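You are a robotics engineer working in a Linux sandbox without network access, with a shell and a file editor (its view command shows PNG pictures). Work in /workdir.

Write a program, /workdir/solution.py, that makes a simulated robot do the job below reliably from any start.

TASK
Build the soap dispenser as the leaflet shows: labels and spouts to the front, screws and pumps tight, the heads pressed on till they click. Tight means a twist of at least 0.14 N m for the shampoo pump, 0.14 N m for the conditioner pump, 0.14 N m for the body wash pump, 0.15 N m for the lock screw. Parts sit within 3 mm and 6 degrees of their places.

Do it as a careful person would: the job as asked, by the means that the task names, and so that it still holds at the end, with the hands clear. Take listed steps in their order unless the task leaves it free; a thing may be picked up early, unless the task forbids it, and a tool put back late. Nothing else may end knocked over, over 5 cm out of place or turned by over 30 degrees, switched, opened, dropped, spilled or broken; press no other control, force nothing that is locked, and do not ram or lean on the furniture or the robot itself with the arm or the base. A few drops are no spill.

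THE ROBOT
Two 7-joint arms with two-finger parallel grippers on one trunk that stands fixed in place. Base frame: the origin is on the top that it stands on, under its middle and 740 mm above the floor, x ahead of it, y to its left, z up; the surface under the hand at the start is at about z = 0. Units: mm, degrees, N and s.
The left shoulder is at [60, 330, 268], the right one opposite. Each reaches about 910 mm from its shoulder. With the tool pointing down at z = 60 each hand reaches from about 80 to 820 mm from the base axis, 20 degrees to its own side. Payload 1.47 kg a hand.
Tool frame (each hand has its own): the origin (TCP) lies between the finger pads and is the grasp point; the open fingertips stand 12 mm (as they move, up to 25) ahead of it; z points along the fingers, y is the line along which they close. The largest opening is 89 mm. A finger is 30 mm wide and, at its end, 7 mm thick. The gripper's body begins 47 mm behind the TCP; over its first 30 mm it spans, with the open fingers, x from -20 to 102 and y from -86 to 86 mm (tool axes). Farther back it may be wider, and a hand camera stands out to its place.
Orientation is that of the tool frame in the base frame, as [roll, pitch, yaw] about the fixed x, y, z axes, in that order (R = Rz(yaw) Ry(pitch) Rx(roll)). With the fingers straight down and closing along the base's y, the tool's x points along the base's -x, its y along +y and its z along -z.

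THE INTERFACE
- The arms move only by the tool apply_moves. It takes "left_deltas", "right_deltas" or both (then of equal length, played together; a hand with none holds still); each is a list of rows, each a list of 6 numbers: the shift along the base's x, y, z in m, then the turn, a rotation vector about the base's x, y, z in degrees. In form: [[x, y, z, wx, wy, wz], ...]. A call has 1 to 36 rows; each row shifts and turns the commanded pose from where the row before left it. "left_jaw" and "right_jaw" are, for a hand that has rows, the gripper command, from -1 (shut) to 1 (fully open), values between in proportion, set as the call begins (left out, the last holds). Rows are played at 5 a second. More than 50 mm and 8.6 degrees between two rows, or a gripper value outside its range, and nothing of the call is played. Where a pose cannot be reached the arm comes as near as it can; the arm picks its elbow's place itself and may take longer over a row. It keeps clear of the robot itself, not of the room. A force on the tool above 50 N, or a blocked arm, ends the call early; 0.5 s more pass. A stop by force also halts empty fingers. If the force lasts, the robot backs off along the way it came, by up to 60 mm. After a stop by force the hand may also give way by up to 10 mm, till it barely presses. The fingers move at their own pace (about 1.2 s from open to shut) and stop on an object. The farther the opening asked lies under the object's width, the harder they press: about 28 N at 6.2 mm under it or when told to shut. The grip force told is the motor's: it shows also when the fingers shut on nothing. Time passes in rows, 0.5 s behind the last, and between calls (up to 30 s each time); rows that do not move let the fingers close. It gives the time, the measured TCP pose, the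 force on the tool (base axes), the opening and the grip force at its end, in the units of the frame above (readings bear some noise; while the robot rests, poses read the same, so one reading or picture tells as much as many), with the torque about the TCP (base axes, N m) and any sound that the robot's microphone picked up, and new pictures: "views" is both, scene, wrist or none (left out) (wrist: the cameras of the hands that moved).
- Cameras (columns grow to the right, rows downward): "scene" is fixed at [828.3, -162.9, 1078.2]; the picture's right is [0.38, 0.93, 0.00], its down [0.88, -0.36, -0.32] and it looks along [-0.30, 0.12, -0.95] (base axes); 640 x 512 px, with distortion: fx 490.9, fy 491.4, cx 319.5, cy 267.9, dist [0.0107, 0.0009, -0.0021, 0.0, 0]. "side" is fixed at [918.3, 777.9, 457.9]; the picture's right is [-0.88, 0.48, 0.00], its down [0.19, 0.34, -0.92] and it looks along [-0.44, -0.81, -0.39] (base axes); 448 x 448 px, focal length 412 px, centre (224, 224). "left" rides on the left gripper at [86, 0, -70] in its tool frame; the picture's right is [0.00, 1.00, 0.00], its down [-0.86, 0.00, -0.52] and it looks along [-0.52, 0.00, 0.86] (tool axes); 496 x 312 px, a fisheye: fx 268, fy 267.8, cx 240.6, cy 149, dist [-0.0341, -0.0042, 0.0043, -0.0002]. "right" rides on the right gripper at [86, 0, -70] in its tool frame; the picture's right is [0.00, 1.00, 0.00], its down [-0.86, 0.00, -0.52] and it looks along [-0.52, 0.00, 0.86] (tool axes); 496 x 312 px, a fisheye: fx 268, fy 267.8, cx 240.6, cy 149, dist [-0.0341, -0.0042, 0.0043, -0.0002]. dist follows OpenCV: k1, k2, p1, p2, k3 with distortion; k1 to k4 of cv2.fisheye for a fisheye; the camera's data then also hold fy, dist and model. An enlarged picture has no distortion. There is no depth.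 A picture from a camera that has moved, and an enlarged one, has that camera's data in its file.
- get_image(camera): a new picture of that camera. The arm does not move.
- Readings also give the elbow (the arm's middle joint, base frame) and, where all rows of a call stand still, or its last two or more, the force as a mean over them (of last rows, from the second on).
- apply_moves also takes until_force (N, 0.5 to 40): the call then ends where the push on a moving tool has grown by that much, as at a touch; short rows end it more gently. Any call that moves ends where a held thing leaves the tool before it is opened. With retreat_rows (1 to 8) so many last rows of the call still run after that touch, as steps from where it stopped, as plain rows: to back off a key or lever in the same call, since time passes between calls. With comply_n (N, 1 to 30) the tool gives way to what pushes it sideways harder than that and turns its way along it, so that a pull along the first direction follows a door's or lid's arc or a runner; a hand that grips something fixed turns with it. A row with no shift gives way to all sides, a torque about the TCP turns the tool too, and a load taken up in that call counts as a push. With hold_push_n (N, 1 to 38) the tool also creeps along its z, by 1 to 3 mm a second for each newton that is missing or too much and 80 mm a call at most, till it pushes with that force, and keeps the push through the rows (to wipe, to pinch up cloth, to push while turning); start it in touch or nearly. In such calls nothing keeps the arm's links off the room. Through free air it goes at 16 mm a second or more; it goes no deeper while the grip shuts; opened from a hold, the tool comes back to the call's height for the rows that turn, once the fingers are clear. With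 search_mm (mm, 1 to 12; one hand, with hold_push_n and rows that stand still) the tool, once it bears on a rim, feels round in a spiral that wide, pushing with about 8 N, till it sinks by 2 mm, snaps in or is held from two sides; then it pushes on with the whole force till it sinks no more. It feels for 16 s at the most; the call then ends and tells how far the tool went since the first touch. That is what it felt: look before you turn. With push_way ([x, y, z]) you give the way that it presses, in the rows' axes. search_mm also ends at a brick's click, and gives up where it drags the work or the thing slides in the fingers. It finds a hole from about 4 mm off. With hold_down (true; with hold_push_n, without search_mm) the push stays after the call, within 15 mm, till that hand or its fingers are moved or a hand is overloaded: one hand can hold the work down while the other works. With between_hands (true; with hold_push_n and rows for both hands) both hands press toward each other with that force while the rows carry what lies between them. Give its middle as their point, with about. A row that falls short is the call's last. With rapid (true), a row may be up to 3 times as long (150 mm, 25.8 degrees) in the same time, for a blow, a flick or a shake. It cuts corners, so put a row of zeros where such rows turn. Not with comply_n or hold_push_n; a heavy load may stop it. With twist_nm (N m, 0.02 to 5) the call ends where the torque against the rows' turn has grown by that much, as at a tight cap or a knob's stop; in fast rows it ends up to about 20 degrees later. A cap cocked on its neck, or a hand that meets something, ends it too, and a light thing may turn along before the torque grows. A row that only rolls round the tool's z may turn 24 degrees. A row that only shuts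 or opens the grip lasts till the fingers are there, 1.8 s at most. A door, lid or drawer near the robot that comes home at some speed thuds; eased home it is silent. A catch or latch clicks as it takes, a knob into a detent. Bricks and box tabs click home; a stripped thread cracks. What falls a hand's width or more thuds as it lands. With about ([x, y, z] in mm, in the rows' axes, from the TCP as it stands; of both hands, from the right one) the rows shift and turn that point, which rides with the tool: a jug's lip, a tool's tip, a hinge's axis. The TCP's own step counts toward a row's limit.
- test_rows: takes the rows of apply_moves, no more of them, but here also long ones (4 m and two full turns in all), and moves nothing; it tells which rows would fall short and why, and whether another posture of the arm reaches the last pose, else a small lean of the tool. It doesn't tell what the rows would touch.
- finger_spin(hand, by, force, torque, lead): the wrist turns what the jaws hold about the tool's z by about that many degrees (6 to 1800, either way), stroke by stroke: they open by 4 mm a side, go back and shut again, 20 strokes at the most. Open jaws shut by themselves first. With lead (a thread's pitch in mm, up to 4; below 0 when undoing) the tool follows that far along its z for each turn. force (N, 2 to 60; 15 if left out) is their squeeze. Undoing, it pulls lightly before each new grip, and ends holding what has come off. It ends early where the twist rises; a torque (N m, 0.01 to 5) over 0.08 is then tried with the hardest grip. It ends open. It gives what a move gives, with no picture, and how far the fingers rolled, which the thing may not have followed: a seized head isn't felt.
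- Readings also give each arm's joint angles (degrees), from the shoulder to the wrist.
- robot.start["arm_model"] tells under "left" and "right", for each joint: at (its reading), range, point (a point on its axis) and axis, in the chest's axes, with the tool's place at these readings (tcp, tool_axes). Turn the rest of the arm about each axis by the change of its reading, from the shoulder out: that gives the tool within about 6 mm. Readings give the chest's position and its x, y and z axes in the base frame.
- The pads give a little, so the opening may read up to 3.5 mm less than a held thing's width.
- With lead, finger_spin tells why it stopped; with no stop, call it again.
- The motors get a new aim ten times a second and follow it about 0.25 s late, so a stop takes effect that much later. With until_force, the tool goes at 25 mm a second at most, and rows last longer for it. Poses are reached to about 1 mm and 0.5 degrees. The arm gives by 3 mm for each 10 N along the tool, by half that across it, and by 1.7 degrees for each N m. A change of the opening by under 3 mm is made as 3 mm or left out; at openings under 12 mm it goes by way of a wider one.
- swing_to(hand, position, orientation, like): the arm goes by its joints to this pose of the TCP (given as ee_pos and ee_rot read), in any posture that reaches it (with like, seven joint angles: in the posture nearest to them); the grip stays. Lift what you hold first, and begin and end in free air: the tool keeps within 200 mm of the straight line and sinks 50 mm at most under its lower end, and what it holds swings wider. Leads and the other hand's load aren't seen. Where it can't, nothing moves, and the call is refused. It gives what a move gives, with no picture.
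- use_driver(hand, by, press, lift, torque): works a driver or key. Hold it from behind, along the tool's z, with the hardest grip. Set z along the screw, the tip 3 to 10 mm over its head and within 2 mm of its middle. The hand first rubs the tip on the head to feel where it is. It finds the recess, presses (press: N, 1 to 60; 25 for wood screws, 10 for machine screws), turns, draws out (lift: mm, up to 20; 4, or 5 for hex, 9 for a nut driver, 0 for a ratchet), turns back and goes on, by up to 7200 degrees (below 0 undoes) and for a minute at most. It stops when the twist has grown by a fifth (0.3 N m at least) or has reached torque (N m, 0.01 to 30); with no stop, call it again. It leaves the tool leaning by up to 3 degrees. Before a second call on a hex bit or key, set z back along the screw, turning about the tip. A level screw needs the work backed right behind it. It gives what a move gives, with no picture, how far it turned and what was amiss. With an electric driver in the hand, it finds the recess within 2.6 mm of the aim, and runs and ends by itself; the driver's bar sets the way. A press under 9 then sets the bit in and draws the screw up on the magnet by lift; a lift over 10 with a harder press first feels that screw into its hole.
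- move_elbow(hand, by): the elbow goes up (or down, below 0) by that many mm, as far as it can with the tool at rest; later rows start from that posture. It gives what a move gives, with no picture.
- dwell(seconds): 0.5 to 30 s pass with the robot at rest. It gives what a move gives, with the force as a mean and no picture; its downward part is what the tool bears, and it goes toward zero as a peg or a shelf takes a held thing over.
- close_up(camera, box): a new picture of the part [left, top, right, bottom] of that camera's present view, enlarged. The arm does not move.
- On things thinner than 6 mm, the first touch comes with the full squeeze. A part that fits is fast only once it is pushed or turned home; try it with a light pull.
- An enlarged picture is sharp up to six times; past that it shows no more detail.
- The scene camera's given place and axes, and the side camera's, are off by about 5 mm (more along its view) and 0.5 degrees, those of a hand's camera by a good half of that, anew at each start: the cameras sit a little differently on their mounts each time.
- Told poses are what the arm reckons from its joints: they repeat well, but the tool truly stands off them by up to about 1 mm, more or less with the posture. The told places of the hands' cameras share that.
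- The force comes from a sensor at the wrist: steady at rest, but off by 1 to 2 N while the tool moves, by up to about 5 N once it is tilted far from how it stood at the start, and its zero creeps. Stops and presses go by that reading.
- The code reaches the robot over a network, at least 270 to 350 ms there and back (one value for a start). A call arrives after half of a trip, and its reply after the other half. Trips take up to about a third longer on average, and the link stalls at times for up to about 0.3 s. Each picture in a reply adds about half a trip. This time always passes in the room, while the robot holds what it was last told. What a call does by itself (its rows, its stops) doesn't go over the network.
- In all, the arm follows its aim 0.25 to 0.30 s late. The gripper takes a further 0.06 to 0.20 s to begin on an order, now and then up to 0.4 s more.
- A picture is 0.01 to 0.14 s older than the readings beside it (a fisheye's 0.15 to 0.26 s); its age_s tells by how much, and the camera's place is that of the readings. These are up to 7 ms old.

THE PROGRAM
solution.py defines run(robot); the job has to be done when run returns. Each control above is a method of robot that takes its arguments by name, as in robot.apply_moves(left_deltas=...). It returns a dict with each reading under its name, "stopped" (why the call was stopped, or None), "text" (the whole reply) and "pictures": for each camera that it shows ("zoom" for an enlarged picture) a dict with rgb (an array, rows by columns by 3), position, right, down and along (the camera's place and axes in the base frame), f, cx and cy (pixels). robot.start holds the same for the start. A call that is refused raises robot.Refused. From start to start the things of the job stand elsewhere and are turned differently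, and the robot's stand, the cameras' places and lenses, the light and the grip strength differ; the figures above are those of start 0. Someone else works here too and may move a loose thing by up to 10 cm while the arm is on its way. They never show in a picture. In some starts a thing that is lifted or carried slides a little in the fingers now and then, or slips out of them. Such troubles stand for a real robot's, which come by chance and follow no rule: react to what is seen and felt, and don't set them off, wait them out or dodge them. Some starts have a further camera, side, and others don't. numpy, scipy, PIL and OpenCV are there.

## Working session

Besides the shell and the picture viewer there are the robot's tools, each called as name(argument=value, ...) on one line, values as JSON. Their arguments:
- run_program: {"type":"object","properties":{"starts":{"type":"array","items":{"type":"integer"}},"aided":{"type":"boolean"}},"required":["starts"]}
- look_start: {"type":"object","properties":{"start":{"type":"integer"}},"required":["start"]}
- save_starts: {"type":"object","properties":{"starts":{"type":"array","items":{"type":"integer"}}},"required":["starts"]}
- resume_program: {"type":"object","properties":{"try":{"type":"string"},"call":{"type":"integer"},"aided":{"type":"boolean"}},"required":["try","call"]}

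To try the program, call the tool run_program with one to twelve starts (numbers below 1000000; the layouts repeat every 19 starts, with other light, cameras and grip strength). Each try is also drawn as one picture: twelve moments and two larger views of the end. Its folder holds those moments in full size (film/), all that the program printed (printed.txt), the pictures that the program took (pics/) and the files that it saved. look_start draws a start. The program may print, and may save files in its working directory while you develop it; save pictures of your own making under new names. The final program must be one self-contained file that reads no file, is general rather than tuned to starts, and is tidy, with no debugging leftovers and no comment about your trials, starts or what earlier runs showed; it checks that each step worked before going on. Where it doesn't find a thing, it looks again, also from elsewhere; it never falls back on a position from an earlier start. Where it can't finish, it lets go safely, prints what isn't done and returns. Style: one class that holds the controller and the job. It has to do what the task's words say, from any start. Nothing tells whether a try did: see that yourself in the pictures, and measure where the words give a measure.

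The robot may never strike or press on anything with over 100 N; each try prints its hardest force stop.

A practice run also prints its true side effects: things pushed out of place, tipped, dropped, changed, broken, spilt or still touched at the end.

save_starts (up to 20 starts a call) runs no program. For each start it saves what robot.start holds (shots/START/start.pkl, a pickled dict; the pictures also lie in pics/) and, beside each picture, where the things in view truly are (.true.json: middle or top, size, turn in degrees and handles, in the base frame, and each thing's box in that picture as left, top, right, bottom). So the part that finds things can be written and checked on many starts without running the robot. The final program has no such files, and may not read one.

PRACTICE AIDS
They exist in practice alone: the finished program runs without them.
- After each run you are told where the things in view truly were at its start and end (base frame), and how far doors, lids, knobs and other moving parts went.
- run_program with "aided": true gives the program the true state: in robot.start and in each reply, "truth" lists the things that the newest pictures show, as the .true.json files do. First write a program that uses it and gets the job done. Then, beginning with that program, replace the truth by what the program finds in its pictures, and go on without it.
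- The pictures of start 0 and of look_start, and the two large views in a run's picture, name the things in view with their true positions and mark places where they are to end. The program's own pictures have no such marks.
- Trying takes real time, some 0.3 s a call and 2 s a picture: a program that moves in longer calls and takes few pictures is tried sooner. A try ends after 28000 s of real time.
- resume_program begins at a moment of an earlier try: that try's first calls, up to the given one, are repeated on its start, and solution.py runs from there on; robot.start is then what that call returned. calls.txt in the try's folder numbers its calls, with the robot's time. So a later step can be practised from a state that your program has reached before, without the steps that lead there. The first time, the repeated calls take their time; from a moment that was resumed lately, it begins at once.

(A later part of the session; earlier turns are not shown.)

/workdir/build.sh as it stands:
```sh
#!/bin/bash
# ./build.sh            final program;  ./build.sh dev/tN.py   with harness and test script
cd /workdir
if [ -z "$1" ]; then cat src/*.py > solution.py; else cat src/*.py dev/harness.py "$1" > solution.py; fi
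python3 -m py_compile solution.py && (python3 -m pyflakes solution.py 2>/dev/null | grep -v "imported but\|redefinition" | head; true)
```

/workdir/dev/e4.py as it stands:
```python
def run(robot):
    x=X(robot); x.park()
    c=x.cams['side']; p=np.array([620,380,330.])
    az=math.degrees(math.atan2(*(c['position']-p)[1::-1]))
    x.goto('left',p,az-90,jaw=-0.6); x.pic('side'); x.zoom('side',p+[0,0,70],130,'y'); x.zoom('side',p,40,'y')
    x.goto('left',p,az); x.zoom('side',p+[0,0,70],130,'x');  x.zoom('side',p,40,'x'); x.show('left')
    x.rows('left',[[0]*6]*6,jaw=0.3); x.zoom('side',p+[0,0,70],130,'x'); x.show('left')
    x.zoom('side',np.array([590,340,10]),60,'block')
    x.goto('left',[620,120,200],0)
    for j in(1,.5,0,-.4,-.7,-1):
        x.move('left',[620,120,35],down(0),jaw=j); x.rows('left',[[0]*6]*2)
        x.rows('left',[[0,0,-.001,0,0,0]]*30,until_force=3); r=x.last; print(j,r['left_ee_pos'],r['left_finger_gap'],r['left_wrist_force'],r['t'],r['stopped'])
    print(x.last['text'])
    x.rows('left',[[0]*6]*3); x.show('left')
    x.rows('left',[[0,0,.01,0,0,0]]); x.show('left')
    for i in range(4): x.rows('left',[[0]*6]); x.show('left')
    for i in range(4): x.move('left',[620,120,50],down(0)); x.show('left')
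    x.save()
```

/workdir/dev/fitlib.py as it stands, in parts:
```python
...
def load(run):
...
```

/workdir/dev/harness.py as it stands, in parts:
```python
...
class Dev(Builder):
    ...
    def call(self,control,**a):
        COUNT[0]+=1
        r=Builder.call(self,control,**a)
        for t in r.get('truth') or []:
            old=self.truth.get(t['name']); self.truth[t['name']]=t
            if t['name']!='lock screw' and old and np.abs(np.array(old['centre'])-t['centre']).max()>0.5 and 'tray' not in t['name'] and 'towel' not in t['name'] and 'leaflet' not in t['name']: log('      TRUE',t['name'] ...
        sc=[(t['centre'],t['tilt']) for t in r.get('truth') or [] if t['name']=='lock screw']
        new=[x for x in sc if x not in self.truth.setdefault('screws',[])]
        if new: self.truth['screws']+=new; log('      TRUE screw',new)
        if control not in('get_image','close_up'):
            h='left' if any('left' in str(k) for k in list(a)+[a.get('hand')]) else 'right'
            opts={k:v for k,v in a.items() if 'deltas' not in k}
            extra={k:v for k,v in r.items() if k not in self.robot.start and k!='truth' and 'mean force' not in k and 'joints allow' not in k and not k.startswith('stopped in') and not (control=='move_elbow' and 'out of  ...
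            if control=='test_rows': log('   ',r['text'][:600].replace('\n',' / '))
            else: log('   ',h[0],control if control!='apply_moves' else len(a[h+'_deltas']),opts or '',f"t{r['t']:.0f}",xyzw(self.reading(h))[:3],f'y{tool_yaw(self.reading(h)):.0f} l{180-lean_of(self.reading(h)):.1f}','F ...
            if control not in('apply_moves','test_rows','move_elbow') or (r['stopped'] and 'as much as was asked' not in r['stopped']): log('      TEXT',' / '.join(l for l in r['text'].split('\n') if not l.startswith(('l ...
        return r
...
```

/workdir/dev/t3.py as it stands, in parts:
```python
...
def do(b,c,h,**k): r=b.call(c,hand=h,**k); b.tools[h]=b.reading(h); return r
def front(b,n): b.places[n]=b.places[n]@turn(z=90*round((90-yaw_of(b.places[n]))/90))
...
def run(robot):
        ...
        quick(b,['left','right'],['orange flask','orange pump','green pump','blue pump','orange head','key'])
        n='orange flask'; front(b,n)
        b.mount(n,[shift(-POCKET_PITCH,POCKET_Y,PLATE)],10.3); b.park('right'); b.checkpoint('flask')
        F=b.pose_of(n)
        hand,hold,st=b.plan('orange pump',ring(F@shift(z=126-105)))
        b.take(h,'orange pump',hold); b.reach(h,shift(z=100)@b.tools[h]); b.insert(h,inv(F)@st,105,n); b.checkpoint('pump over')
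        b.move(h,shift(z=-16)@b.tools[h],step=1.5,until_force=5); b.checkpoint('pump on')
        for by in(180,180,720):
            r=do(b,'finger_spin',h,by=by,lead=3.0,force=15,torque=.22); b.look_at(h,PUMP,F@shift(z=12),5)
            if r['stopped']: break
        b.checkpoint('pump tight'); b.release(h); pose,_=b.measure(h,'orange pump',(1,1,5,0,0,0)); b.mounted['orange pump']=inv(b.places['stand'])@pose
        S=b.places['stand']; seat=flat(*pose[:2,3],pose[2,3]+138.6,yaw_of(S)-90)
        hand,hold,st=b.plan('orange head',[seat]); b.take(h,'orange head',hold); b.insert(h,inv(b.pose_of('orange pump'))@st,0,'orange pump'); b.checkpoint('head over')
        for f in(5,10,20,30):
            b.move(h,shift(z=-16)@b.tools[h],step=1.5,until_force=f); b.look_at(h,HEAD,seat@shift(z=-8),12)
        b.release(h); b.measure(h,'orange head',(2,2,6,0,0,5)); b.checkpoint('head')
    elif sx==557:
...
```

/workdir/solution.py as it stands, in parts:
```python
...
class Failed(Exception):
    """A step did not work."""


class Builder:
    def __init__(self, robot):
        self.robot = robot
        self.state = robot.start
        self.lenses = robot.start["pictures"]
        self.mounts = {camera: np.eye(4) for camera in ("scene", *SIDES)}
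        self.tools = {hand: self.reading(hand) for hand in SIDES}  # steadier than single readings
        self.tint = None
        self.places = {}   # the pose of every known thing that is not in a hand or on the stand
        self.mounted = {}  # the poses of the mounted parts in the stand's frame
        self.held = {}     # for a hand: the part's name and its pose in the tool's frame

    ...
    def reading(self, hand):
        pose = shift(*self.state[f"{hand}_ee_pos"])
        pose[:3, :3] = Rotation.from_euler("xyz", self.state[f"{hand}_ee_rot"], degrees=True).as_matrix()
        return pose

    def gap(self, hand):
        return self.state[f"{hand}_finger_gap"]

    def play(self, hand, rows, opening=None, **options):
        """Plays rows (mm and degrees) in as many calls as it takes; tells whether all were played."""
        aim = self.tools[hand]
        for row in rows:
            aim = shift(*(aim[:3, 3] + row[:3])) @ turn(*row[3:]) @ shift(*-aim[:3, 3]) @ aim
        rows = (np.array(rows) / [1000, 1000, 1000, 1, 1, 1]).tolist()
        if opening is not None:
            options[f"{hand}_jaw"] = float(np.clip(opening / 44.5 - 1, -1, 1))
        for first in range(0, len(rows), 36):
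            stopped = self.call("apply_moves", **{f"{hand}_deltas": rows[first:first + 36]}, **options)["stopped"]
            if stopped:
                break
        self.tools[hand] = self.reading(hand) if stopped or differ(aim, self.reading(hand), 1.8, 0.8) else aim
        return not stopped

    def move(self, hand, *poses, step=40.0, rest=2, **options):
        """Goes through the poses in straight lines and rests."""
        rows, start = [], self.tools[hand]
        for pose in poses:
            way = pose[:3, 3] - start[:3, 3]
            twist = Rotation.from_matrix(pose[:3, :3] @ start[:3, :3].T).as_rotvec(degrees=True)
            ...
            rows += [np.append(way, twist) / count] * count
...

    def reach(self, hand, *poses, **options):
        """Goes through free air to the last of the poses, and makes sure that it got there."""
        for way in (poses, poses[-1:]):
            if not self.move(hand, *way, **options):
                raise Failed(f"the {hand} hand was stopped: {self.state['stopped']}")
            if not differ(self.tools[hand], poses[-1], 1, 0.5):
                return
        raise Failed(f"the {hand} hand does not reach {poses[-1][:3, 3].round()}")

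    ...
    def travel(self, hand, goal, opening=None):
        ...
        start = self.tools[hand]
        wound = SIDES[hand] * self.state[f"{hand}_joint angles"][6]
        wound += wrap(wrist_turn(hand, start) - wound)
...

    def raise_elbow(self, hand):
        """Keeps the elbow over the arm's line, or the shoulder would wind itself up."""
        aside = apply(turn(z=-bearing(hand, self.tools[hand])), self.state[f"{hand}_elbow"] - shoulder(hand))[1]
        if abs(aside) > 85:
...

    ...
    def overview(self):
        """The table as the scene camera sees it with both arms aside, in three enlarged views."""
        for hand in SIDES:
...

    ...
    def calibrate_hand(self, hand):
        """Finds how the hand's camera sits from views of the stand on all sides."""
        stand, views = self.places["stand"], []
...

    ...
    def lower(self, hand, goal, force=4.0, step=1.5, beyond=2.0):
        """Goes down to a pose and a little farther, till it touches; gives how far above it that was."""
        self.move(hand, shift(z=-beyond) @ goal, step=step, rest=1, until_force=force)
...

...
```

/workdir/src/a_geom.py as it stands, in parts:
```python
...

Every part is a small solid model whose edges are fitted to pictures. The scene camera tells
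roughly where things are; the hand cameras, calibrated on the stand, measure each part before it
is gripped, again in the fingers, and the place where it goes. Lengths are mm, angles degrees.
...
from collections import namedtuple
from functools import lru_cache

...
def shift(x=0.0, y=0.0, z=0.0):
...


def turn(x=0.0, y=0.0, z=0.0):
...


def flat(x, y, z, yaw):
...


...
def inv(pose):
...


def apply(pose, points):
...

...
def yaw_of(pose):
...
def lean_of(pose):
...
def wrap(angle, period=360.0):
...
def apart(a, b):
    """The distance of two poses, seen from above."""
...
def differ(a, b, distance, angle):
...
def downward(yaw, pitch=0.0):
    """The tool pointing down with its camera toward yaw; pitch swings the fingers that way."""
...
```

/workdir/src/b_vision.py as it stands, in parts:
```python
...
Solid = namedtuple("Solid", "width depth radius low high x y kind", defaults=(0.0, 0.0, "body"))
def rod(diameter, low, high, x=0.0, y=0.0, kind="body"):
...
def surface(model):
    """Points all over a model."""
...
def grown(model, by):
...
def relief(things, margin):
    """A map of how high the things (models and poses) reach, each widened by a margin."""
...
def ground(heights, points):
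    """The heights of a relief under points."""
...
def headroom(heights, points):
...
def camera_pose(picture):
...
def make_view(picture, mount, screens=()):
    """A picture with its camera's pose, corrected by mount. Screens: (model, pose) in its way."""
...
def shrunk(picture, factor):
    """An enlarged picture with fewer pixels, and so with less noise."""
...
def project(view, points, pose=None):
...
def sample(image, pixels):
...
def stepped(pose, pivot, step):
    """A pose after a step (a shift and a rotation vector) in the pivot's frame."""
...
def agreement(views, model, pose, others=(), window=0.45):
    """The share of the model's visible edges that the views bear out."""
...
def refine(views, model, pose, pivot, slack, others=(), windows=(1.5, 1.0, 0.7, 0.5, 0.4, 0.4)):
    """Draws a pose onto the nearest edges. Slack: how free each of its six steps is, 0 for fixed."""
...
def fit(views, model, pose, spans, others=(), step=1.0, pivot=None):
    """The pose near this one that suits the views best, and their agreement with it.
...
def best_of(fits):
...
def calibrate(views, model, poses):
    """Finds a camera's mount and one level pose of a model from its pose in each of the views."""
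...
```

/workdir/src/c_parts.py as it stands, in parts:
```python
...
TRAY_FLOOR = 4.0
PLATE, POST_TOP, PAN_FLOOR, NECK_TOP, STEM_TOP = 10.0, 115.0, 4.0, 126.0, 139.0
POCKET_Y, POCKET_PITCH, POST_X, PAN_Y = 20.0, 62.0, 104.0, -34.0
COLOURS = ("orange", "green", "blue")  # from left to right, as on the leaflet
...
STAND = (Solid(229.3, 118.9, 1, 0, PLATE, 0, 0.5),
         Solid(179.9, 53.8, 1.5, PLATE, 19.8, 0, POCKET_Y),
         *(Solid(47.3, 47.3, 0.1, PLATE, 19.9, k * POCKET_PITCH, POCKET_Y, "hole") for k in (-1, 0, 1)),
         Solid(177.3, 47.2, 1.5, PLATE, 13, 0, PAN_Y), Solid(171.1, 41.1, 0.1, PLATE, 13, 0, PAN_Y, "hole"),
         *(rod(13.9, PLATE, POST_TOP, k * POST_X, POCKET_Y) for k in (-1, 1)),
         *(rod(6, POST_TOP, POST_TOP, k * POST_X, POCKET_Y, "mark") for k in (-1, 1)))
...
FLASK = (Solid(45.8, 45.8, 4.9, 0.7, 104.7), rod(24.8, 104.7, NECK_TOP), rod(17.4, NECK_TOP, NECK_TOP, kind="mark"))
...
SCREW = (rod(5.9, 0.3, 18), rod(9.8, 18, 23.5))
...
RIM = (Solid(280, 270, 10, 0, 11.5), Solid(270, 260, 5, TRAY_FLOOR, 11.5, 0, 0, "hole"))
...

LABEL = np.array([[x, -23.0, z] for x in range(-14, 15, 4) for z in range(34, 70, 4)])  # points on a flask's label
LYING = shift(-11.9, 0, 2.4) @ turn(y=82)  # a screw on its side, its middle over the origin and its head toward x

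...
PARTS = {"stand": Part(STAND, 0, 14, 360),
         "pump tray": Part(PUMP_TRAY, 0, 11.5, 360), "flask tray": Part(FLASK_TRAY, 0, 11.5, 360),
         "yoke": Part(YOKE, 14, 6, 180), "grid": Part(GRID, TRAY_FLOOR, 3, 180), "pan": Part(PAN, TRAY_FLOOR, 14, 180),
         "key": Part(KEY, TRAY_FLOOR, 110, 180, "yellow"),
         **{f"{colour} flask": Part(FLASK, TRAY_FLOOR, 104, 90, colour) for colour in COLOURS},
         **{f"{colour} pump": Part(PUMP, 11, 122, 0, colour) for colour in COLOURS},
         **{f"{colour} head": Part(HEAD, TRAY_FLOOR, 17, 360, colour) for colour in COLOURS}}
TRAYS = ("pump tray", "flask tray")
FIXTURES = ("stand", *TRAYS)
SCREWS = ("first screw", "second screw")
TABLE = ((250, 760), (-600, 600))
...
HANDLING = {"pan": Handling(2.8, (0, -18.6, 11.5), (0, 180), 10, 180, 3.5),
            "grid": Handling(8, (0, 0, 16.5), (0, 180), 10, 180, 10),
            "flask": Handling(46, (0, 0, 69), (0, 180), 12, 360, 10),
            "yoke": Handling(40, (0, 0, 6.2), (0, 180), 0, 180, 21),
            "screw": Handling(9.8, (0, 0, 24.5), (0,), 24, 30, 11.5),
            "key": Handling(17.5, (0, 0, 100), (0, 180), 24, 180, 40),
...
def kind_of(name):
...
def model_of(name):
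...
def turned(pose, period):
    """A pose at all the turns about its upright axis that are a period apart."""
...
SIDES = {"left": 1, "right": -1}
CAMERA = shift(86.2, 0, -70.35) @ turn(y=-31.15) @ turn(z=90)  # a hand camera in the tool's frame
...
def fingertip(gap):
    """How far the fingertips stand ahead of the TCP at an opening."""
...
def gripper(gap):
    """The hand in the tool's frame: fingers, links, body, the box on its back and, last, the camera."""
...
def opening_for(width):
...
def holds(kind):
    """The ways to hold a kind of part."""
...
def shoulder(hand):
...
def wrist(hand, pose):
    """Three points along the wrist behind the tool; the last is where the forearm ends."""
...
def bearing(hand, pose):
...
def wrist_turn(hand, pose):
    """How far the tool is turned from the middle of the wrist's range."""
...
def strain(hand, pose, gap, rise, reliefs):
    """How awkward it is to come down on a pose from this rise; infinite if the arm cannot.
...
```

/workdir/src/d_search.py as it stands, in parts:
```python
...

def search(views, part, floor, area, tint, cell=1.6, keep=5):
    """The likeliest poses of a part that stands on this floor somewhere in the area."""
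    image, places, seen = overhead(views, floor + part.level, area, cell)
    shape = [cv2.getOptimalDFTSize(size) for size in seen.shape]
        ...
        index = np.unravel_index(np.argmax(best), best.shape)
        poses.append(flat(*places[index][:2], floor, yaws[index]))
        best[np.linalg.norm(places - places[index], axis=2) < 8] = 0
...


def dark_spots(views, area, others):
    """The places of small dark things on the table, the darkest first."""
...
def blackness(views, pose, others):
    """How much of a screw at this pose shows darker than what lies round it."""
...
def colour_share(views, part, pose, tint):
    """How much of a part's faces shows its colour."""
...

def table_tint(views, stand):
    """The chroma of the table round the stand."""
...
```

View /tmp/a.png

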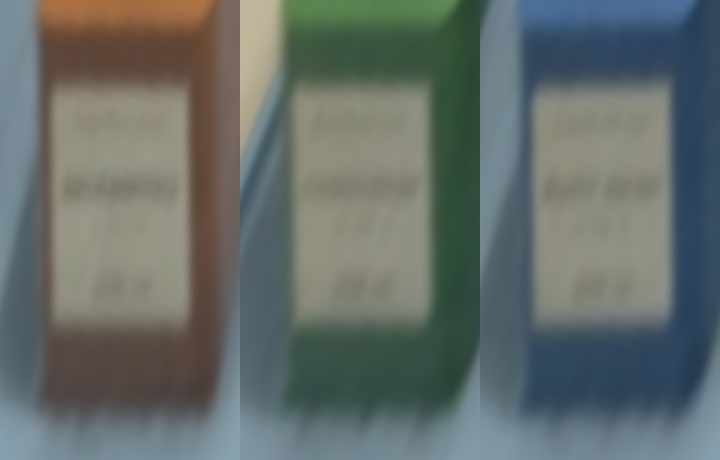

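```bash
cd /workdir; python3 - <<'E'
s=open('src/c_parts.py').read()
s=s.replace('''LABEL = np.array([[x, -23.0, z] for x in range(-14, 15, 4) for z in range(34, 70, 4)])  # points on a flask's label
''','')
open('src/c_parts.py','w').write(s)
s=open('src/d_search.py').read()
s=s.replace('def table_tint(','''def shows_label(view, pose):
    """Whether the front of a flask at this pose is paler in its middle than near its ends."""
    middle, ends = (np.median(sample(view["image"], project(view, apply(pose, points))).mean(1))
                    for points in ([[x, -23, z] for x in range(-12, 13, 4) for z in heights]
                                   for heights in (range(34, 80, 4), (12, 16, 93, 97))))
    return middle > 1.3 * ends


def table_tint(''')
open('src/d_search.py','w').write(s)
E
cat > src/e_robot.py <<'E'


# ---------------------------------------------------------------- the controller and the job

ATTEMPTS = 4
CRUISE = 140.0  # the hands cross the table above the tallest loose part
TIGHT = 0.24    # the twist that screws and pumps get, N m
DOWN = [0, 0, -1]
SURE = 0.45     # the agreement at which a fit counts

# Heights in the stand's frame: a screw's tip and a pump's foot as they meet the thread, and tight.
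SCREW_SET, SCREW_TIGHT = 109.5, 103.0
PUMP_SET, PUMP_TIGHT = 27.0, 18.5
RECESS, SOCKET = 3.0, 10.0  # how deep the key goes into a screw, and a stem into its head

# Grip: the part's pose in the tool's frame. It came from origin and goes to place: a pose in the
# frame of what it is mounted on or, for a part that is only set aside, in the base frame.
Load = namedtuple("Load", "hand name grip width origin place aside")


class Failed(Exception):
    """A step did not work."""


class Builder:
    def __init__(self, robot):
        self.robot = robot
        self.state = robot.start
        self.lenses = robot.start["pictures"]
        self.mounts = {camera: np.eye(4) for camera in ("scene", *SIDES)}
        self.tools = {hand: self.reading(hand) for hand in SIDES}  # steadier than single readings
        self.tint = None
        self.places = {}   # the pose of every known thing that is not in a hand or on the stand
        self.mounted = {}  # the poses of the mounted parts in the stand's frame
        self.load = None

    # ---- moving

    def call(self, control, **arguments):
        reply = getattr(self.robot, control)(**arguments)
        if "left_ee_pos" in reply:
            self.state = reply
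        return reply

    def reading(self, hand):
        pose = shift(*self.state[f"{hand}_ee_pos"])
        pose[:3, :3] = Rotation.from_euler("xyz", self.state[f"{hand}_ee_rot"], degrees=True).as_matrix()
        return pose

    def gap(self, hand):
        return self.state[f"{hand}_finger_gap"]

    def play(self, hand, rows, opening=None, **options):
        """Plays rows (mm and degrees) in as many calls as it takes; tells whether all were played."""
        aim = self.tools[hand]
        for row in rows:
            aim = shift(*(aim[:3, 3] + row[:3])) @ turn(*row[3:]) @ shift(*-aim[:3, 3]) @ aim
        rows = (np.array(rows) / [1000, 1000, 1000, 1, 1, 1]).tolist()
        if opening is not None:
            options[f"{hand}_jaw"] = float(np.clip(opening / 44.5 - 1, -1, 1))
        for first in range(0, len(rows), 36):
            stopped = self.call("apply_moves", **{f"{hand}_deltas": rows[first:first + 36]}, **options)["stopped"]
            if stopped:
                break
        self.tools[hand] = self.reading(hand) if stopped or differ(aim, self.reading(hand), 1.8, 0.8) else aim
        if self.load and opening is None and abs(self.gap(self.load.hand) - self.load.width) > 4 - 2 * (self.load.width < 8):
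            name, self.load = self.load.name, None
            raise Failed(f"the {name} slipped out of the fingers")
        return not stopped

    def move(self, hand, *poses, step=40.0, rest=2, **options):
        """Goes through the poses in straight lines and rests."""
        rows, start = [], self.tools[hand]
        for pose in poses:
            way = pose[:3, 3] - start[:3, 3]
            twist = Rotation.from_matrix(pose[:3, :3] @ start[:3, :3].T).as_rotvec(degrees=True)
            count = max(1, math.ceil(max(np.linalg.norm(way) / step, np.linalg.norm(twist) / 8.4)))
            rows += [np.append(way, twist) / count] * count
            start = pose
        return self.play(hand, rows + [np.zeros(6)] * rest, **options)

    def reach(self, hand, *poses, **options):
        """Goes through free air to the last of the poses, and makes sure that it got there."""
        for way in (poses, poses[-1:]):
            if not self.move(hand, *way, **options):
                raise Failed(f"the {hand} hand was stopped: {self.state['stopped']}")
            if not differ(self.tools[hand], poses[-1], 1, 0.5):
                return
        raise Failed(f"the {hand} hand does not reach {poses[-1][:3, 3].round()}")

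    def rise(self, hand, height, step=12.0):
        self.move(hand, shift(z=height) @ self.tools[hand], step=step, rest=0)

    def lower(self, hand, goal, force=4.0, step=1.5, beyond=2.0):
        """Goes down to a pose and a little farther, till it touches; gives how far above it that was."""
        self.move(hand, shift(z=-beyond) @ goal, step=step, rest=1, until_force=force)
        return self.reading(hand)[2, 3] - goal[2, 3]

    def feel(self, hand, force, width):
        """Presses down, and feels round for the way in."""
        self.play(hand, np.zeros((3, 6)), hold_push_n=force, search_mm=width, push_way=DOWN)
        self.tools[hand] = self.reading(hand)

    def jaws(self, hand, opening):
        self.play(hand, np.zeros((3, 6)), opening)

    def travel(self, hand, goal, opening=None, stay_high=False):
        """Goes to a pose over everything in the way, with the other arm aside."""
        for other in SIDES:
            if other != hand and differ(self.tools[other], self.berth(other), 30, 20):
                self.park(other)
        self.cross(hand, goal, opening, stay_high)

    def berth(self, hand):
        return shift(330, 540 * SIDES[hand], 330) @ downward(38 * SIDES[hand])

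    def park(self, hand):
        if differ(self.tools[hand], self.berth(hand), 30, 20):
            self.cross(hand, self.berth(hand), stay_high=True)

    def cross(self, hand, goal, opening=None, stay_high=False):
        """Goes up, over and down to a pose, turning the way that suits the wrist."""
        self.raise_elbow(hand)
        start = self.tools[hand]
        wound = SIDES[hand] * self.state[f"{hand}_joint angles"][6]
        wound += wrap(wrist_turn(hand, start) - wound)
        spin = wrist_turn(hand, goal) - wound + wrap(bearing(hand, goal) - bearing(hand, start))
        lean = Rotation.from_matrix(start[:3, :3].T @ (turn(z=-spin) @ goal)[:3, :3]).as_rotvec(degrees=True)
        count = max(1, math.ceil(max(apart(start, goal) / 39, (abs(spin) + np.linalg.norm(lean)) / 8.2)))
        poses = []
        for share in np.linspace(0, 1, count + 1):
            pose = turn(z=share * spin) @ start @ turn(*(share * lean))
            pose[:3, 3] = start[:3, 3] + share * (goal[:3, 3] - start[:3, 3])
            poses.append(pose)
        needs = self.safe_heights(hand, poses, opening, CRUISE if apart(start, goal) > 90 else 0)
        for pose, need in zip(poses, np.minimum(np.maximum.accumulate(needs), np.maximum.accumulate(needs[::-1])[::-1])):
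            pose[2, 3] = need
        self.reach(hand, *poses, *([] if stay_high else [goal]), step=48, opening=opening)

    def raise_elbow(self, hand):
        """Keeps the elbow over the arm's line, or the shoulder would wind itself up."""
        aside = apply(turn(z=-bearing(hand, self.tools[hand])), self.state[f"{hand}_elbow"] - shoulder(hand))[1]
        if abs(aside) > 85:
            self.call("move_elbow", hand=hand, by=100)
            self.tools[hand] = self.reading(hand)

    def safe_heights(self, hand, poses, opening, lowest):
        """For each pose the TCP's height at which the hand and its load pass over the things nearby."""
        local = [surface(gripper(round(gap))) for gap in (self.gap(hand), opening) if gap is not None]
        margin = 15
        if self.load and self.load.hand == hand:
            local, margin = [*local, apply(self.load.grip, surface(model_of(self.load.name)))], 30
        near, broad = (relief(self.obstacles(), by) for by in (25, 60))
        heights = []
        for pose in poses:
            points = apply(pose, np.vstack(local))
            heights.append(pose[2, 3] + max(0, margin - headroom(near, points).min(), lowest - points[:, 2].min(),
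                                            60 - headroom(broad, wrist(hand, pose)).min()))
        return np.array(heights)

    # ---- what is where

    def pose_of(self, name):
        return self.places["stand"] @ self.mounted[name] if name in self.mounted else self.places[name]

    def world(self, without=None):
        """The known things outside the hands as models and poses."""
        return [(model_of(name), self.pose_of(name)) for name in (*self.places, *self.mounted) if name != without]

    def obstacles(self, without=None):
        """The known things, and the room behind and beside the trays, which the hands leave alone."""
        things = self.world(without)
        if all(tray in self.places for tray in TRAYS):
            (back, _), (right, left) = self.area(*TRAYS, margin=25)
            behind = tuple(Solid(28, left - right, 1, 0, 40 * k, 14 - 28 * k, (left + right) / 2) for k in range(1, 8))
            beside = tuple(Solid(500, 200, 1, 0, 120, 100, y) for y in (right - 105, left + 105))
            things.append((behind + beside, shift(back)))
        return things

    def area(self, *names, margin):
        """The bounds in x and in y of some things."""
        points = np.vstack([apply(self.pose_of(name), surface(model_of(name))) for name in names])
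        return tuple(zip(points.min(0)[:2] - margin, points.max(0)[:2] + margin))

    def nearer_hand(self, pose):
        return "left" if pose[1, 3] > 0 else "right"

    # ---- seeing

    def look(self, camera, *things, margin):
        """A view that shows the things (models and poses) and a margin round them as large as it can."""
        points = np.vstack([apply(pose, surface(grown(model, margin))) for model, pose in things])
        lens = self.lenses[camera]
        told = self.tools[camera] @ CAMERA if camera in SIDES else camera_pose(lens)
        pixels = project(lens, points, told @ self.mounts[camera])
        size = np.array(lens["rgb"].shape[1::-1])
        low, high = np.clip(pixels.min(0), 0, size), np.clip(pixels.max(0), 0, size)
        if camera in SIDES and (high - low).max() > size[1]:
            picture = self.call("get_image", camera=camera)["pictures"][camera]
        else:
            half = np.maximum((high - low) / 2, size[0] / 12)
            middle = np.clip((low + high) / 2, half, size - half)
            box = [int(round(value)) for value in (*(middle - half), *(middle + half))]
            picture = self.call("close_up", camera=camera, box=box)["pictures"]["zoom"]
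            picture = shrunk(picture, np.linalg.norm(points.mean(0) - told[:3, 3]) / picture["f"] / 0.12)
        if camera not in SIDES:
            return make_view(picture, self.mounts[camera])
        self.tools[camera] = camera_pose(picture) @ inv(CAMERA)
        hand = grown(gripper(round(self.gap(camera)))[:-2], 1.2)
        return make_view(picture, self.mounts[camera], [(hand, self.tools[camera])])

    def look_from(self, hand, yaw, ahead, height, model, pose, margin):
        """A view of a thing from the side toward yaw, with the tool so far that way and so high."""
        arm = apply(flat(*pose[:2, 3], 0, yaw), [ahead, 0, 0])[:2] - shoulder(hand)[:2]
        place = shoulder(hand)[:2] + arm * min(1, 655 / np.linalg.norm(arm))
        self.travel(hand, shift(*place, height) @ downward(yaw), stay_high=True)
        return self.look(hand, (model, pose), margin=margin)

    def overview(self):
        """The table as the scene camera sees it with both arms aside, in three enlarged views."""
        for hand in SIDES:
            self.park(hand)
        return [self.look("scene", ((Solid(420, 400, 1, 0, 100),), shift(510, y)), margin=0) for y in (-340, 0, 340)]

    def scout(self, area):
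        """An area of the table as the hand cameras see it from high above."""
        (back, front), (right, left) = area
        views = []
        for y in np.linspace(right + 90, left - 90, math.ceil((left - right) / 240)):
            pose = shift((back + front) / 2, y)
            views.append(self.look_from(self.nearer_hand(pose), 0, 90, 290, RIM, pose, 100))
        return views

    def floors(self):
        return relief([(model_of(name), self.pose_of(name)) for name in (*FIXTURES, *self.mounted) if name != "yoke"], 0)

    def find(self, views, name, area):
        """The best place for a thing in the views, and how well they bear it out."""
        part, others = PARTS[name], self.world(name)
        poses = search(views, part, area, self.tint)
        if name in TRAYS:
            poses = [pose for each in poses[:3] for pose in turned(each, 180)]
        if name in self.places:
            poses.append(self.places[name].copy())
        floors = None if name in FIXTURES else self.floors()
        fits = []
        for pose in poses:
            if floors is not None:
                under = ground(floors, apply(pose, surface(grown(part.model[:1], -2)))).max()
                pose[2, 3] = under if under < 15 else part.floor
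            pose, score = fit(views, part.model, pose, (3, 3, 0, 0, 0, 3 * bool(part.period)), step=1.5)
            if part.colour:
                score *= min(1, colour_share(views, part, pose, self.tint) / 0.35)
            fits.append((pose, score * self.vacant(name, pose)))
        self.note("find", name, fits)
        return best_of(fits)

    def vacant(self, name, pose):
        """Whether no other thing of its like is known to lie at this pose."""
        like = FIXTURES if name in FIXTURES else ("stand", "yoke", "grid", "pan")
        return name not in like or all(apart(self.places[other], pose) > (150 if name in FIXTURES else 30)
                                       for other in like if other != name and other in self.places)

    def locate(self, views, name):
        """Finds a thing in the views, first on the trays; tells whether it did."""
        for area in ([] if name in FIXTURES else [self.area(*TRAYS, margin=0)]) + [TABLE]:
            pose, score = self.find(views, name, area)
            if score > SURE:
                self.places[name] = pose
                return True
        return False

    def seek(self, views, name):
        """Finds a thing in the views or else with the hand cameras."""
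        if not self.locate(views, name) and not self.locate(self.scout(((330, 690), (-540, 540))), name):
            raise Failed(f"the {name} is not to be found")

    def survey(self):
        """Finds everything but the screws, and how the cameras sit."""
        views = self.overview()
        self.seek(views, "stand")
        rough, self.tint = self.places["stand"], table_tint(views, self.places["stand"])
        for hand in SIDES:
            self.calibrate_hand(hand)
        told = views[0]["told"]
        self.mounts["scene"] = inv(told) @ self.places["stand"] @ inv(rough) @ views[0]["pose"]
        for view in views:
            view["pose"] = view["told"] @ self.mounts["scene"]
        for name in list(PARTS)[1:]:
            self.seek(views, name)

    def calibrate_hand(self, hand):
        """Finds how the hand's camera sits from views of the stand on all sides."""
        stand = self.places["stand"]
        views = [self.look_from(hand, bearing(hand, stand) + spin, 40, height, STAND, stand, 10)
                 for spin, height in ((-115, 175), (-40, 215), (40, 165), (115, 190))]
        stand, _ = fit(views, STAND, stand, (24, 24, 0, 0, 0, 3), step=3.0)
        for spans, step in (((7, 7, 6, 0, 0, 1), 2.0), ((1, 1, 1, 0, 0, 0.5), 1.0)):
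            poses = [fit([view], STAND, stand, spans, step=step)[0] for view in views]
            poses = [refine([view], STAND, pose, pose, (2, 2, 2, 1, 1, 1)) for view, pose in zip(views, poses)]
            stand, mount = calibrate(views, STAND, poses)
            for view in views:
                view["pose"] = view["told"] @ mount
        self.note("calibrated", views, STAND, stand, mount)
        if min(agreement([view], STAND, stand) for view in views) < SURE:
            raise Failed(f"the {hand} camera does not show the stand where it was")
        self.places["stand"], self.mounts[hand] = stand, mount

    def note(self, *arguments):
        pass

    def find_screws(self):
        """Finds the screws that are not yet mounted, standing or lying."""
        for name in SCREWS:
            self.places.pop(name, None)
        missing = [name for name in SCREWS if name not in self.mounted]
        for views, area in ((self.overview, self.area("pump tray", margin=60)), (self.overview, TABLE),
                            (lambda: self.scout(self.area("pump tray", margin=0)), self.area("pump tray", margin=60))):
            for spot in dark_spots(views(), area, self.world())[:5]:
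                if all(apart(shift(*spot), self.places[name] @ shift(z=12)) > 14 for name in SCREWS if name in self.places):
                    pose, score = self.inspect(spot)
                    if score > SURE:
                        self.places[missing.pop(0)] = pose
                    if not missing:
                        return
        raise Failed("a screw is not to be found")

    def inspect(self, spot):
        """The pose of a screw near a spot as seen from two sides, and how well it is borne out."""
        spot = shift(*spot[:2])
        hand = self.nearer_hand(shift(y=100) @ spot)
        views = [self.look_from(hand, bearing(hand, spot) + spin, 10, 75, (rod(60, 0, 30),), spot, 4) for spin in (-60, 60)]
        if apart(spot, self.places["pump tray"]) < 170:
            self.measure(views, "pump tray", (4, 4, 0, 0, 0, 0.3))
        under = ground(self.floors(), spot[None, :3, 3])[0]
        floor, others = under if under < 11 else TRAY_FLOOR, self.world()
        starts = [flat(*spot[:2, 3], floor, yaw) @ LYING for yaw in range(0, 360, 30)]
        fits = [fit(views, SCREW, start, (7, 7, 0, 0, 0, 15 * (lean_of(start) > 45)), others, 1.2)
                for start in (shift(z=floor) @ spot, *starts)]
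        self.note("inspect", [(pose, score, blackness(views, pose, others)) for pose, score in fits])
        return best_of((pose, score * blackness(views, pose, others)) for pose, score in fits)

    def face_front(self, name):
        """Turns a flask's known pose so that its front is the side with the label."""
        hand = self.nearer_hand(self.places[name])
        *faces, last = sorted(turned(self.places[name], 90), key=lambda pose: pose[0, 1])
        for pose in faces:
            view = self.look_from(hand, yaw_of(pose) - 90, 45, 185, FLASK, pose, 10)
            pose, score = fit([view], FLASK, pose, (8, 8, 0, 0, 0, 4), self.world(name))
            if score < SURE:
                raise Failed(f"the {name} is not where it was")
            if shows_label(view, pose):
                break
        else:
            pose = last
        self.places[name] = pose

    def measure(self, views, name, spans):
        """Corrects a thing's known pose if the views show it near there; tells whether they do."""
        others = self.world(name)
        if self.load:
            others.append((model_of(self.load.name), self.tools[self.load.hand] @ self.load.grip))
        pose, score = fit(views, model_of(name), self.pose_of(name), spans, others, max(1.0, max(spans[:3]) / 7))
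        if score > SURE and name in self.mounted:
            self.mounted[name] = inv(self.places["stand"]) @ pose
        elif score > SURE:
            self.places[name] = pose
        return score > SURE

    def expect(self, views, name, spans):
        if not self.measure(views, name, spans):
            raise Failed(f"the {name} is not where it should be")

    def check_load(self, view, widely):
        """Measures how the held part sits in the fingers, where it may have slid."""
        hand, name, grip, width = self.load[:4]
        model, pose, others = model_of(name), self.tools[hand] @ grip, self.world()
        pads = self.tools[hand] @ shift(z=fingertip(width) - 5)
        snug = (1.0, 0.5, 0.15, 0.4, 0.6, 0.5)
        pose, score = fit([view], model, pose, snug, others, pivot=pads)
        steps = [(0, 0, z, 0, tilt, 0) for z in (0, 12, 24) for tilt in (0, -12, 12)] if widely else [np.zeros(6)]
        slid, better = best_of(fit([view], model, stepped(pose, pads, step), (7, 0.4, 6, 0.3, 6, 0.3), others, 1.2, pads)
                               for step in steps)
        if better > max(score + 0.08, SURE) and differ(pose, slid, 1.5, 2.5):
            self.note("slid", name, inv(pose) @ slid, score, better)
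            pose, score = slid, better
        if score > SURE:
            self.load = self.load._replace(grip=inv(self.tools[hand]) @ pose)

    # ---- planning

    def reliefs(self, without=None):
        return [relief(self.obstacles(without), margin) for margin in (0.4, 5, 55)]

    def strains(self, name, options, poses, reliefs):
        """For each hand and hold, the least strain with the part at one of the poses, and that pose."""
        rise = min(HANDLING[kind_of(name)].depth, 109 if kind_of(name) == "pump" else 21) + 35
        table = np.array([[strain(hand, pose @ hold.pose, opening_for(hold.width), rise, reliefs) for pose in poses]
                          for hand, hold in options])
        return table.min(1), [poses[index] for index in table.argmin(1)]

    def spare_places(self, name):
        """Poses on free floor of the trays at which a part may be set aside; each with its equals."""
        near, period, places = relief(self.world(name), 22), HANDLING[kind_of(name)].period, []
        for tray in TRAYS:
            for x in range(-105, 106, 35):
                for y in range(-90, 91, 30):
                    spot = self.places[tray] @ shift(x, y, TRAY_FLOOR)
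                    postures = [turned(pose, period) for pose in turned(spot, 30)[:period // 30]]
                    if name in SCREWS:
                        postures += [[pose @ LYING] for pose in turned(spot, 30)]
                    places += [poses for poses in postures
                               if ground(near, apply(poses[0], surface(model_of(name)))).max() <= TRAY_FLOOR + 1]
        return places

    def plan(self, name, *stops):
        """How to carry a part to each stop (a list of equal poses), setting it aside to grip anew if need be.

        Gives the hand, the hold, the part's pose for it, and the first stop's pose or the place aside.
        """
        kind, reliefs = kind_of(name), self.reliefs(name)
        options = [(hand, hold) for hand in SIDES for hold in holds(kind)]
        takes, starts = self.strains(name, options, turned(self.places[name], HANDLING[kind].period), reliefs)
        ends = [self.strains(name, options, poses, reliefs) for poses in stops]
        extras = np.array([hold.cost for _, hold in options])
        costs, goals = extras + sum(end[0] for end in ends), ends[0][1]
        aside = np.zeros(len(options), bool)
        if (takes + costs).min() == np.inf and kind not in ("key", "pump"):
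            spare = [self.strains(name, options, poses, reliefs) for poses in self.spare_places(name)]
            table = np.array([strains for strains, _ in spare]).reshape(-1, len(options))
            for _ in range(2):
                via = table + (table + costs).min(1, keepdims=True) + extras + 20
                for index in np.flatnonzero(via.min(0, initial=np.inf) < costs):
                    place = via[:, index].argmin()
                    costs[index], goals[index], aside[index] = via[place, index], spare[place][1][index], True
        best = np.argmin(takes + costs)
        self.note("plan", name, options[best], takes[best], costs[best], starts[best], goals[best], aside[best])
        if takes[best] + costs[best] == np.inf:
            raise Failed(f"there is no way to grip the {name}")
        return *options[best], starts[best], goals[best], aside[best]

    # ---- taking and placing

    def take(self, name, target, *stops):
        """Picks a part up so that it can go to the stops, which are poses in the target's frame."""
        frame = self.pose_of(target)
        hand, hold, self.places[name], goal, aside = self.plan(name, *([frame @ pose for pose in stop] for stop in stops))
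        model, opening = model_of(name), opening_for(hold.width)
        round_ = HANDLING[kind_of(name)].period == 30 and lean_of(self.places[name]) < 45
        tool = self.places[name] @ hold.pose
        over = apply(self.places[name], surface(model))[:, 2].max() + 25 - apply(tool, surface(gripper(opening)))[:, 2].min()
        self.travel(hand, shift(z=over) @ tool, opening)
        view = self.look(hand, (model, self.places[name]), margin=11)
        self.expect([view], name, (8, 8, 0, 0, 0, 0 if round_ else 5))
        tool = self.places[name] @ hold.pose
        self.reach(hand, shift(z=over - 3) @ tool, shift(z=over - 18) @ tool, step=15, rest=0)
        if self.lower(hand, shift(z=3) @ tool, 6, step=5, beyond=0) > 1.5 or self.lower(hand, tool, 3, 1, beyond=0) > 2.5:
            raise Failed(f"the fingers met something over the {name}")
        grip = inv(hold.pose) @ inv(tool) @ shift(z=tool[2, 3] - self.tools[hand][2, 3]) @ tool
        self.jaws(hand, 0)
        if abs(self.gap(hand) - hold.width) > 4 - 2 * (hold.width < 8):
            raise Failed(f"the fingers did not close on the {name}")
        grip = inv(hold.pose) @ inv(self.places[name]) @ shift(z=tool[2, 3] - self.tools[hand][2, 3]) @ self.places[name]
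        self.load = Load(hand, name, grip, hold.width, self.places.pop(name), goal if aside else inv(frame) @ goal, aside)
        self.rise(hand, 20, step=5)
        if HANDLING[kind_of(name)].depth > 30:
            self.rise(hand, HANDLING[kind_of(name)].depth - 10)

    def tool_for(self, pose):
        """The tool's pose that brings the held part to this pose."""
        return pose @ inv(self.load.grip)

    def held(self):
        return model_of(self.load.name), self.tools[self.load.hand] @ self.load.grip

    def let_go(self):
        hand, width, self.load = self.load.hand, self.load.width, None
        self.jaws(hand, opening_for(width))
        self.rise(hand, 45)

    def set_down(self, place):
        """Stands or lays the held part on a free place."""
        hand, name = self.load[:2]
        self.travel(hand, self.tool_for(shift(z=40) @ place))
        self.check_load(self.look(hand, self.held(), margin=15), widely=True)
        self.reach(hand, self.tool_for(shift(z=8) @ place), step=10, rest=0)
        if self.lower(hand, self.tool_for(place), 2.5, step=1.0, beyond=4) > 3:
            raise Failed(f"the {name} met something as it was set down")
        self.places[name] = place
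        self.let_go()

    def align(self, target, seat, depth):
        """Brings the held part close over a seat, a pose in the target's frame; gives the tool's goal."""
        hand, base = self.load.hand, "stand" if target in self.mounted else target
        self.travel(hand, self.tool_for(shift(z=depth + 35) @ self.pose_of(target) @ seat))
        around = (model_of(base), self.places[base]) if base == "stand" else ((rod(120, 0, 44),), self.pose_of(target) @ seat)
        view = self.look(hand, self.held(), around, margin=12)
        self.check_load(view, widely=True)
        self.expect([view], base, (6, 6, 1, 0, 0, 2 if base == "stand" else 0.3))
        goal = self.tool_for(self.pose_of(target) @ seat)
        self.reach(hand, shift(z=depth + 30) @ goal, shift(z=depth + 14) @ goal, step=10, rest=0)
        if self.lower(hand, shift(z=depth + 4 if depth < 100 else 26) @ goal, step=5, beyond=0) > 1.5:
            raise Failed(f"the {self.load.name} met something over its place")
        view = self.look(hand, self.held(), (model_of(self.load.name), self.pose_of(target) @ seat), margin=14)
        self.check_load(view, widely=False)
        self.measure([view], target, (1.5, 1.5, 0, 0, 0, 0.5 if target == "stand" else 0))
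        goal = self.tool_for(self.pose_of(target) @ seat)
        self.move(hand, shift(z=self.tools[hand][2, 3] - goal[2, 3]) @ goal)
        return goal

    def sink(self, goal):
        """Lowers the held part till the tool is at its goal, feeling for the way where it catches."""
        hand = self.load.hand
        for searches in range(4):
            if searches:
                self.feel(hand, 7, 2.5)
            short = self.reading(hand)[2, 3] - goal[2, 3]
            if short > 1.2:
                short = self.lower(hand, shift(z=goal[2, 3] - self.tools[hand][2, 3]) @ self.tools[hand])
            self.note("short", self.load.name, round(short, 1))
            if short < 1.8:
                return
        raise Failed(f"the {self.load.name} does not go into its place")

    def fetch(self, name, target, seat):
        """Gets a part into a hand in a grip that takes it to its seat."""
        for _ in range(4):
            if not self.load:
                self.take(name, target, turned(seat, HANDLING[kind_of(name)].period))
            if not self.load.aside:
                return
            self.set_down(self.load.place)
        raise Failed(f"the {name} does not come into the right grip")

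    def release(self, target):
        """Leaves the held part in its seat, and makes sure that it sits there."""
        hand, name = self.load[:2]
        seat = self.mounted.get(target, np.eye(4)) @ self.load.place
        self.mounted[name] = seat
        self.let_go()
        view = self.look(hand, (model_of(name), self.pose_of(name)), margin=8)
        spans = (3, 3, 3, 0, 0, 0 if HANDLING[kind_of(name)].period == 30 else 4)
        seen = self.measure([view], name, spans)
        self.note("seated", name, seen, inv(seat) @ self.mounted[name])
        if not seen or differ(seat, self.mounted[name], 3, 4):
            self.places[name] = self.places["stand"] @ self.mounted.pop(name)
            raise Failed(f"the {name} does not sit in its place")
        self.mounted[name] = seat

    # ---- the steps

    def mount(self, name, seat, target="stand"):
        """Puts a part into its seat, a pose in the target's frame."""
        if not self.load and kind_of(name) == "flask":
            self.face_front(name)
        if not self.load and name in SCREWS and name not in self.places:
            self.find_screws()
        self.fetch(name, target, seat)
        self.sink(self.align(target, self.load.place, HANDLING[kind_of(name)].depth))
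        self.release(target)

    def spin(self, name, lead, tight, torque):
        """Turns a screw or a pump down with the fingers till its foot is at this height and it resists."""
        hold = min(holds(kind_of(name)), key=lambda each: each.pose[2, 2])
        pose, reliefs, opening = self.pose_of(name), self.reliefs(name), opening_for(hold.width)
        hand = min(SIDES, key=lambda side: strain(side, flat(*pose[:3, 3], bearing(side, pose)) @ hold.pose, opening, 30, reliefs))
        for _ in range(7):
            self.mounted[name] = flat(*self.mounted[name][:3, 3], bearing(hand, pose) - yaw_of(self.places["stand"]))
            self.travel(hand, shift(z=45) @ self.pose_of(name) @ hold.pose, opening)
            self.expect([self.look(hand, (STAND, self.places["stand"]), margin=10)], "stand", (6, 6, 1, 0, 0, 3))
            self.expect([self.look(hand, (model_of(name)[1:], self.pose_of(name)), margin=12)], name, (0.5, 0.5, 6, 0, 0, 0))
            tool = self.pose_of(name) @ hold.pose
            self.reach(hand, shift(z=40) @ tool, shift(z=30) @ tool, rest=0)
            if self.lower(hand, tool, step=4, beyond=0) > 2:
                raise Failed(f"the fingers met something over the {name}")
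            stopped = self.call("finger_spin", hand=hand, by=1800, lead=lead, force=15, torque=torque)["stopped"]
            self.tools[hand] = self.reading(hand)
            self.mounted[name][2, 3] = max(tight, self.mounted[name][2, 3] + self.tools[hand][2, 3] - tool[2, 3])
            self.jaws(hand, opening)
            self.rise(hand, 45)
            if stopped and self.mounted[name][2, 3] < tight + 2:
                self.mounted[name][2, 3] = tight
                return
        raise Failed(f"the {name} does not turn home")

    def key_seats(self, screw):
        return turned(flat(*self.mounted[screw][:3, 3], 0) @ shift(z=23.5 - RECESS), 30)

    def tighten(self, screw):
        """Tightens a screw with the key."""
        if not self.load:
            self.take("key", "stand", *(self.key_seats(each) for each in SCREWS))
        hand = self.load.hand
        for _ in range(5):
            reliefs, stand = self.reliefs(), self.places["stand"]
            seat = min(self.key_seats(screw), key=lambda pose: sum(min(50, strain(
                hand, self.tool_for(stand @ pose @ turn(z=-by)), 18, 35 * (by == 0), reliefs)) for by in (0, 45, 90)))
            goal = self.align(screw, inv(self.mounted[screw]) @ seat, RECESS)
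            short = self.lower(hand, goal, 3, step=1.0)
            self.note("key touch", round(short, 1))
            axis, start = self.places["stand"] @ shift(*self.mounted[screw][:3, 3]), self.tools[hand]
            self.move(hand, *(axis @ turn(z=-by) @ inv(axis) @ start for by in range(3, 91, 3)), rest=0,
                      hold_push_n=6, push_way=DOWN, twist_nm=TIGHT)
            stopped, short = self.state["stopped"], self.reading(hand)[2, 3] - goal[2, 3]
            self.note("key turned", round(short, 1), stopped)
            self.tools[hand] = self.reading(hand)
            self.rise(hand, 15, step=3)
            if stopped:
                return
        raise Failed(f"the {screw} does not get tight")

    def return_key(self):
        if self.load:
            self.sink(self.align("pump tray", inv(self.places["pump tray"]) @ self.load.origin, HANDLING["key"].depth))
            self.places["key"] = self.load.origin
            self.let_go()

    def press_head(self, colour):
        """Presses a head on its pump with the spout to the front."""
        name, pump = f"{colour} head", f"{colour} pump"
        self.mounted[pump] = shift(*self.mounted[pump][:3, 3])
        self.fetch(name, pump, flat(0, 0, STEM_TOP - SOCKET, -90))
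        goal = self.align(pump, self.load.place, SOCKET)
        hand = self.load.hand
        self.note("head touch", round(self.lower(hand, goal), 1))
        self.feel(hand, 30, 2.5)
        self.note("head pressed", round(self.reading(hand)[2, 3] - goal[2, 3], 1), self.state.get("heard"))
        self.release(pump)

    def steps(self):
        """The steps in the leaflet's order: what each one does, the part that it needs, and how."""
        pockets = {colour: shift((k - 1) * POCKET_PITCH, POCKET_Y, PLATE) for k, colour in enumerate(COLOURS)}
        yield "finding the parts", None, self.survey
        yield "the drip pan", "pan", partial(self.mount, "pan", shift(0, PAN_Y, PLATE))
        yield "the drip grid", "grid", partial(self.mount, "grid", shift(0, PAN_Y, PLATE + PAN_FLOOR))
        for colour, pocket in pockets.items():
            yield f"the {colour} flask", f"{colour} flask", partial(self.mount, f"{colour} flask", pocket)
        yield "the yoke", "yoke", partial(self.mount, "yoke", shift(0, POCKET_Y, POST_TOP))
        for screw, side in zip(SCREWS, (-1, 1)):
            yield f"the {screw}", screw, partial(self.mount, screw, shift(side * POST_X, 0, SCREW_SET - POST_TOP), "yoke")
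        for screw in SCREWS:
            yield f"turning in the {screw}", screw, partial(self.spin, screw, 1.0, SCREW_TIGHT, TIGHT)
        for screw in SCREWS:
            yield f"tightening the {screw}", "key", partial(self.tighten, screw)
        yield "putting the key back", "key", self.return_key
        for colour in COLOURS:
            pump = f"{colour} pump"
            yield f"the {pump}", pump, partial(self.mount, pump, shift(z=PUMP_SET - PLATE), f"{colour} flask")
            yield f"tightening the {pump}", pump, partial(self.spin, pump, 3.0, PUMP_TIGHT, TIGHT)
        for colour in COLOURS:
            yield f"the {colour} head", f"{colour} head", partial(self.press_head, colour)

    def withdraw(self):
        """Takes the hands up from whatever they were at."""
        for hand in SIDES:
            self.tools[hand] = self.reading(hand)
            if not (self.load and self.load.hand == hand) and self.state[f"{hand}_gripper_force"] > 5:
                self.jaws(hand, opening_for(self.gap(hand)))
            if self.tools[hand][2, 3] < 260:
                self.rise(hand, 25, step=5)

    def recover(self, needed):
        """Looks over the table anew after a step went wrong."""
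        self.withdraw()
        if needed:
            views = self.overview()
            for name in PARTS:
                if name in self.places and name != needed:
                    self.locate(views, name)
            if needed in SCREWS:
                self.places.pop(needed, None)
            elif needed not in self.mounted and not self.load:
                self.seek(views, needed)

    def attempt(self, what, needed, step):
        """Does a step, trying again where it goes wrong; tells whether it is done."""
        for attempt in range(ATTEMPTS):
            try:
                if attempt:
                    self.recover(needed)
                step()
                return True
            except (Failed, self.robot.Refused) as failure:
                print(f"{what}: {failure}")
                self.note("FAILED", what, failure)
        return False

    def finish(self):
        """Puts back what a hand still holds, and takes the hands clear."""
        try:
            self.withdraw()
            if self.load:
                self.set_down(self.load.origin)
            for hand in SIDES:
                self.park(hand)
        except (Failed, self.robot.Refused) as failure:
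            print(f"clearing the hands: {failure}")

    def build(self):
        steps = list(self.steps())
        while steps and self.attempt(*steps[0]):
            steps.pop(0)
        self.finish()
        print("Not done: " + ", ".join(step[0] for step in steps) if steps else "The dispenser is built.")


def run(robot):
    Builder(robot).build()
E
sed -i 's/^from functools import lru_cache/from functools import lru_cache, partial/' src/a_geom.py
python3 - <<'E'
s=open('/workdir/src/d_search.py').read()
s=s.replace('def search(views, part, floor, area, tint, cell=1.6, keep=5):','def search(views, part, area, tint, cell=1.6, keep=5):')
s=s.replace('"""The likeliest poses of a part that stands on this floor somewhere in the area."""','"""The likeliest poses of a part that stands somewhere in the area."""')
s=s.replace('floor + part.level','part.floor + part.level').replace('[:2], floor, yaws','[:2], part.floor, yaws')
open('/workdir/src/d_search.py','w').write(s)
s=open('/workdir/src/e_robot.py').read()
s=s.replace('''        grip = inv(hold.pose) @ inv(tool) @ shift(z=tool[2, 3] - self.tools[hand][2, 3]) @ tool
''','')
open('/workdir/src/e_robot.py','w').write(s)
E
./build.sh
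```

```text
(no output)
```

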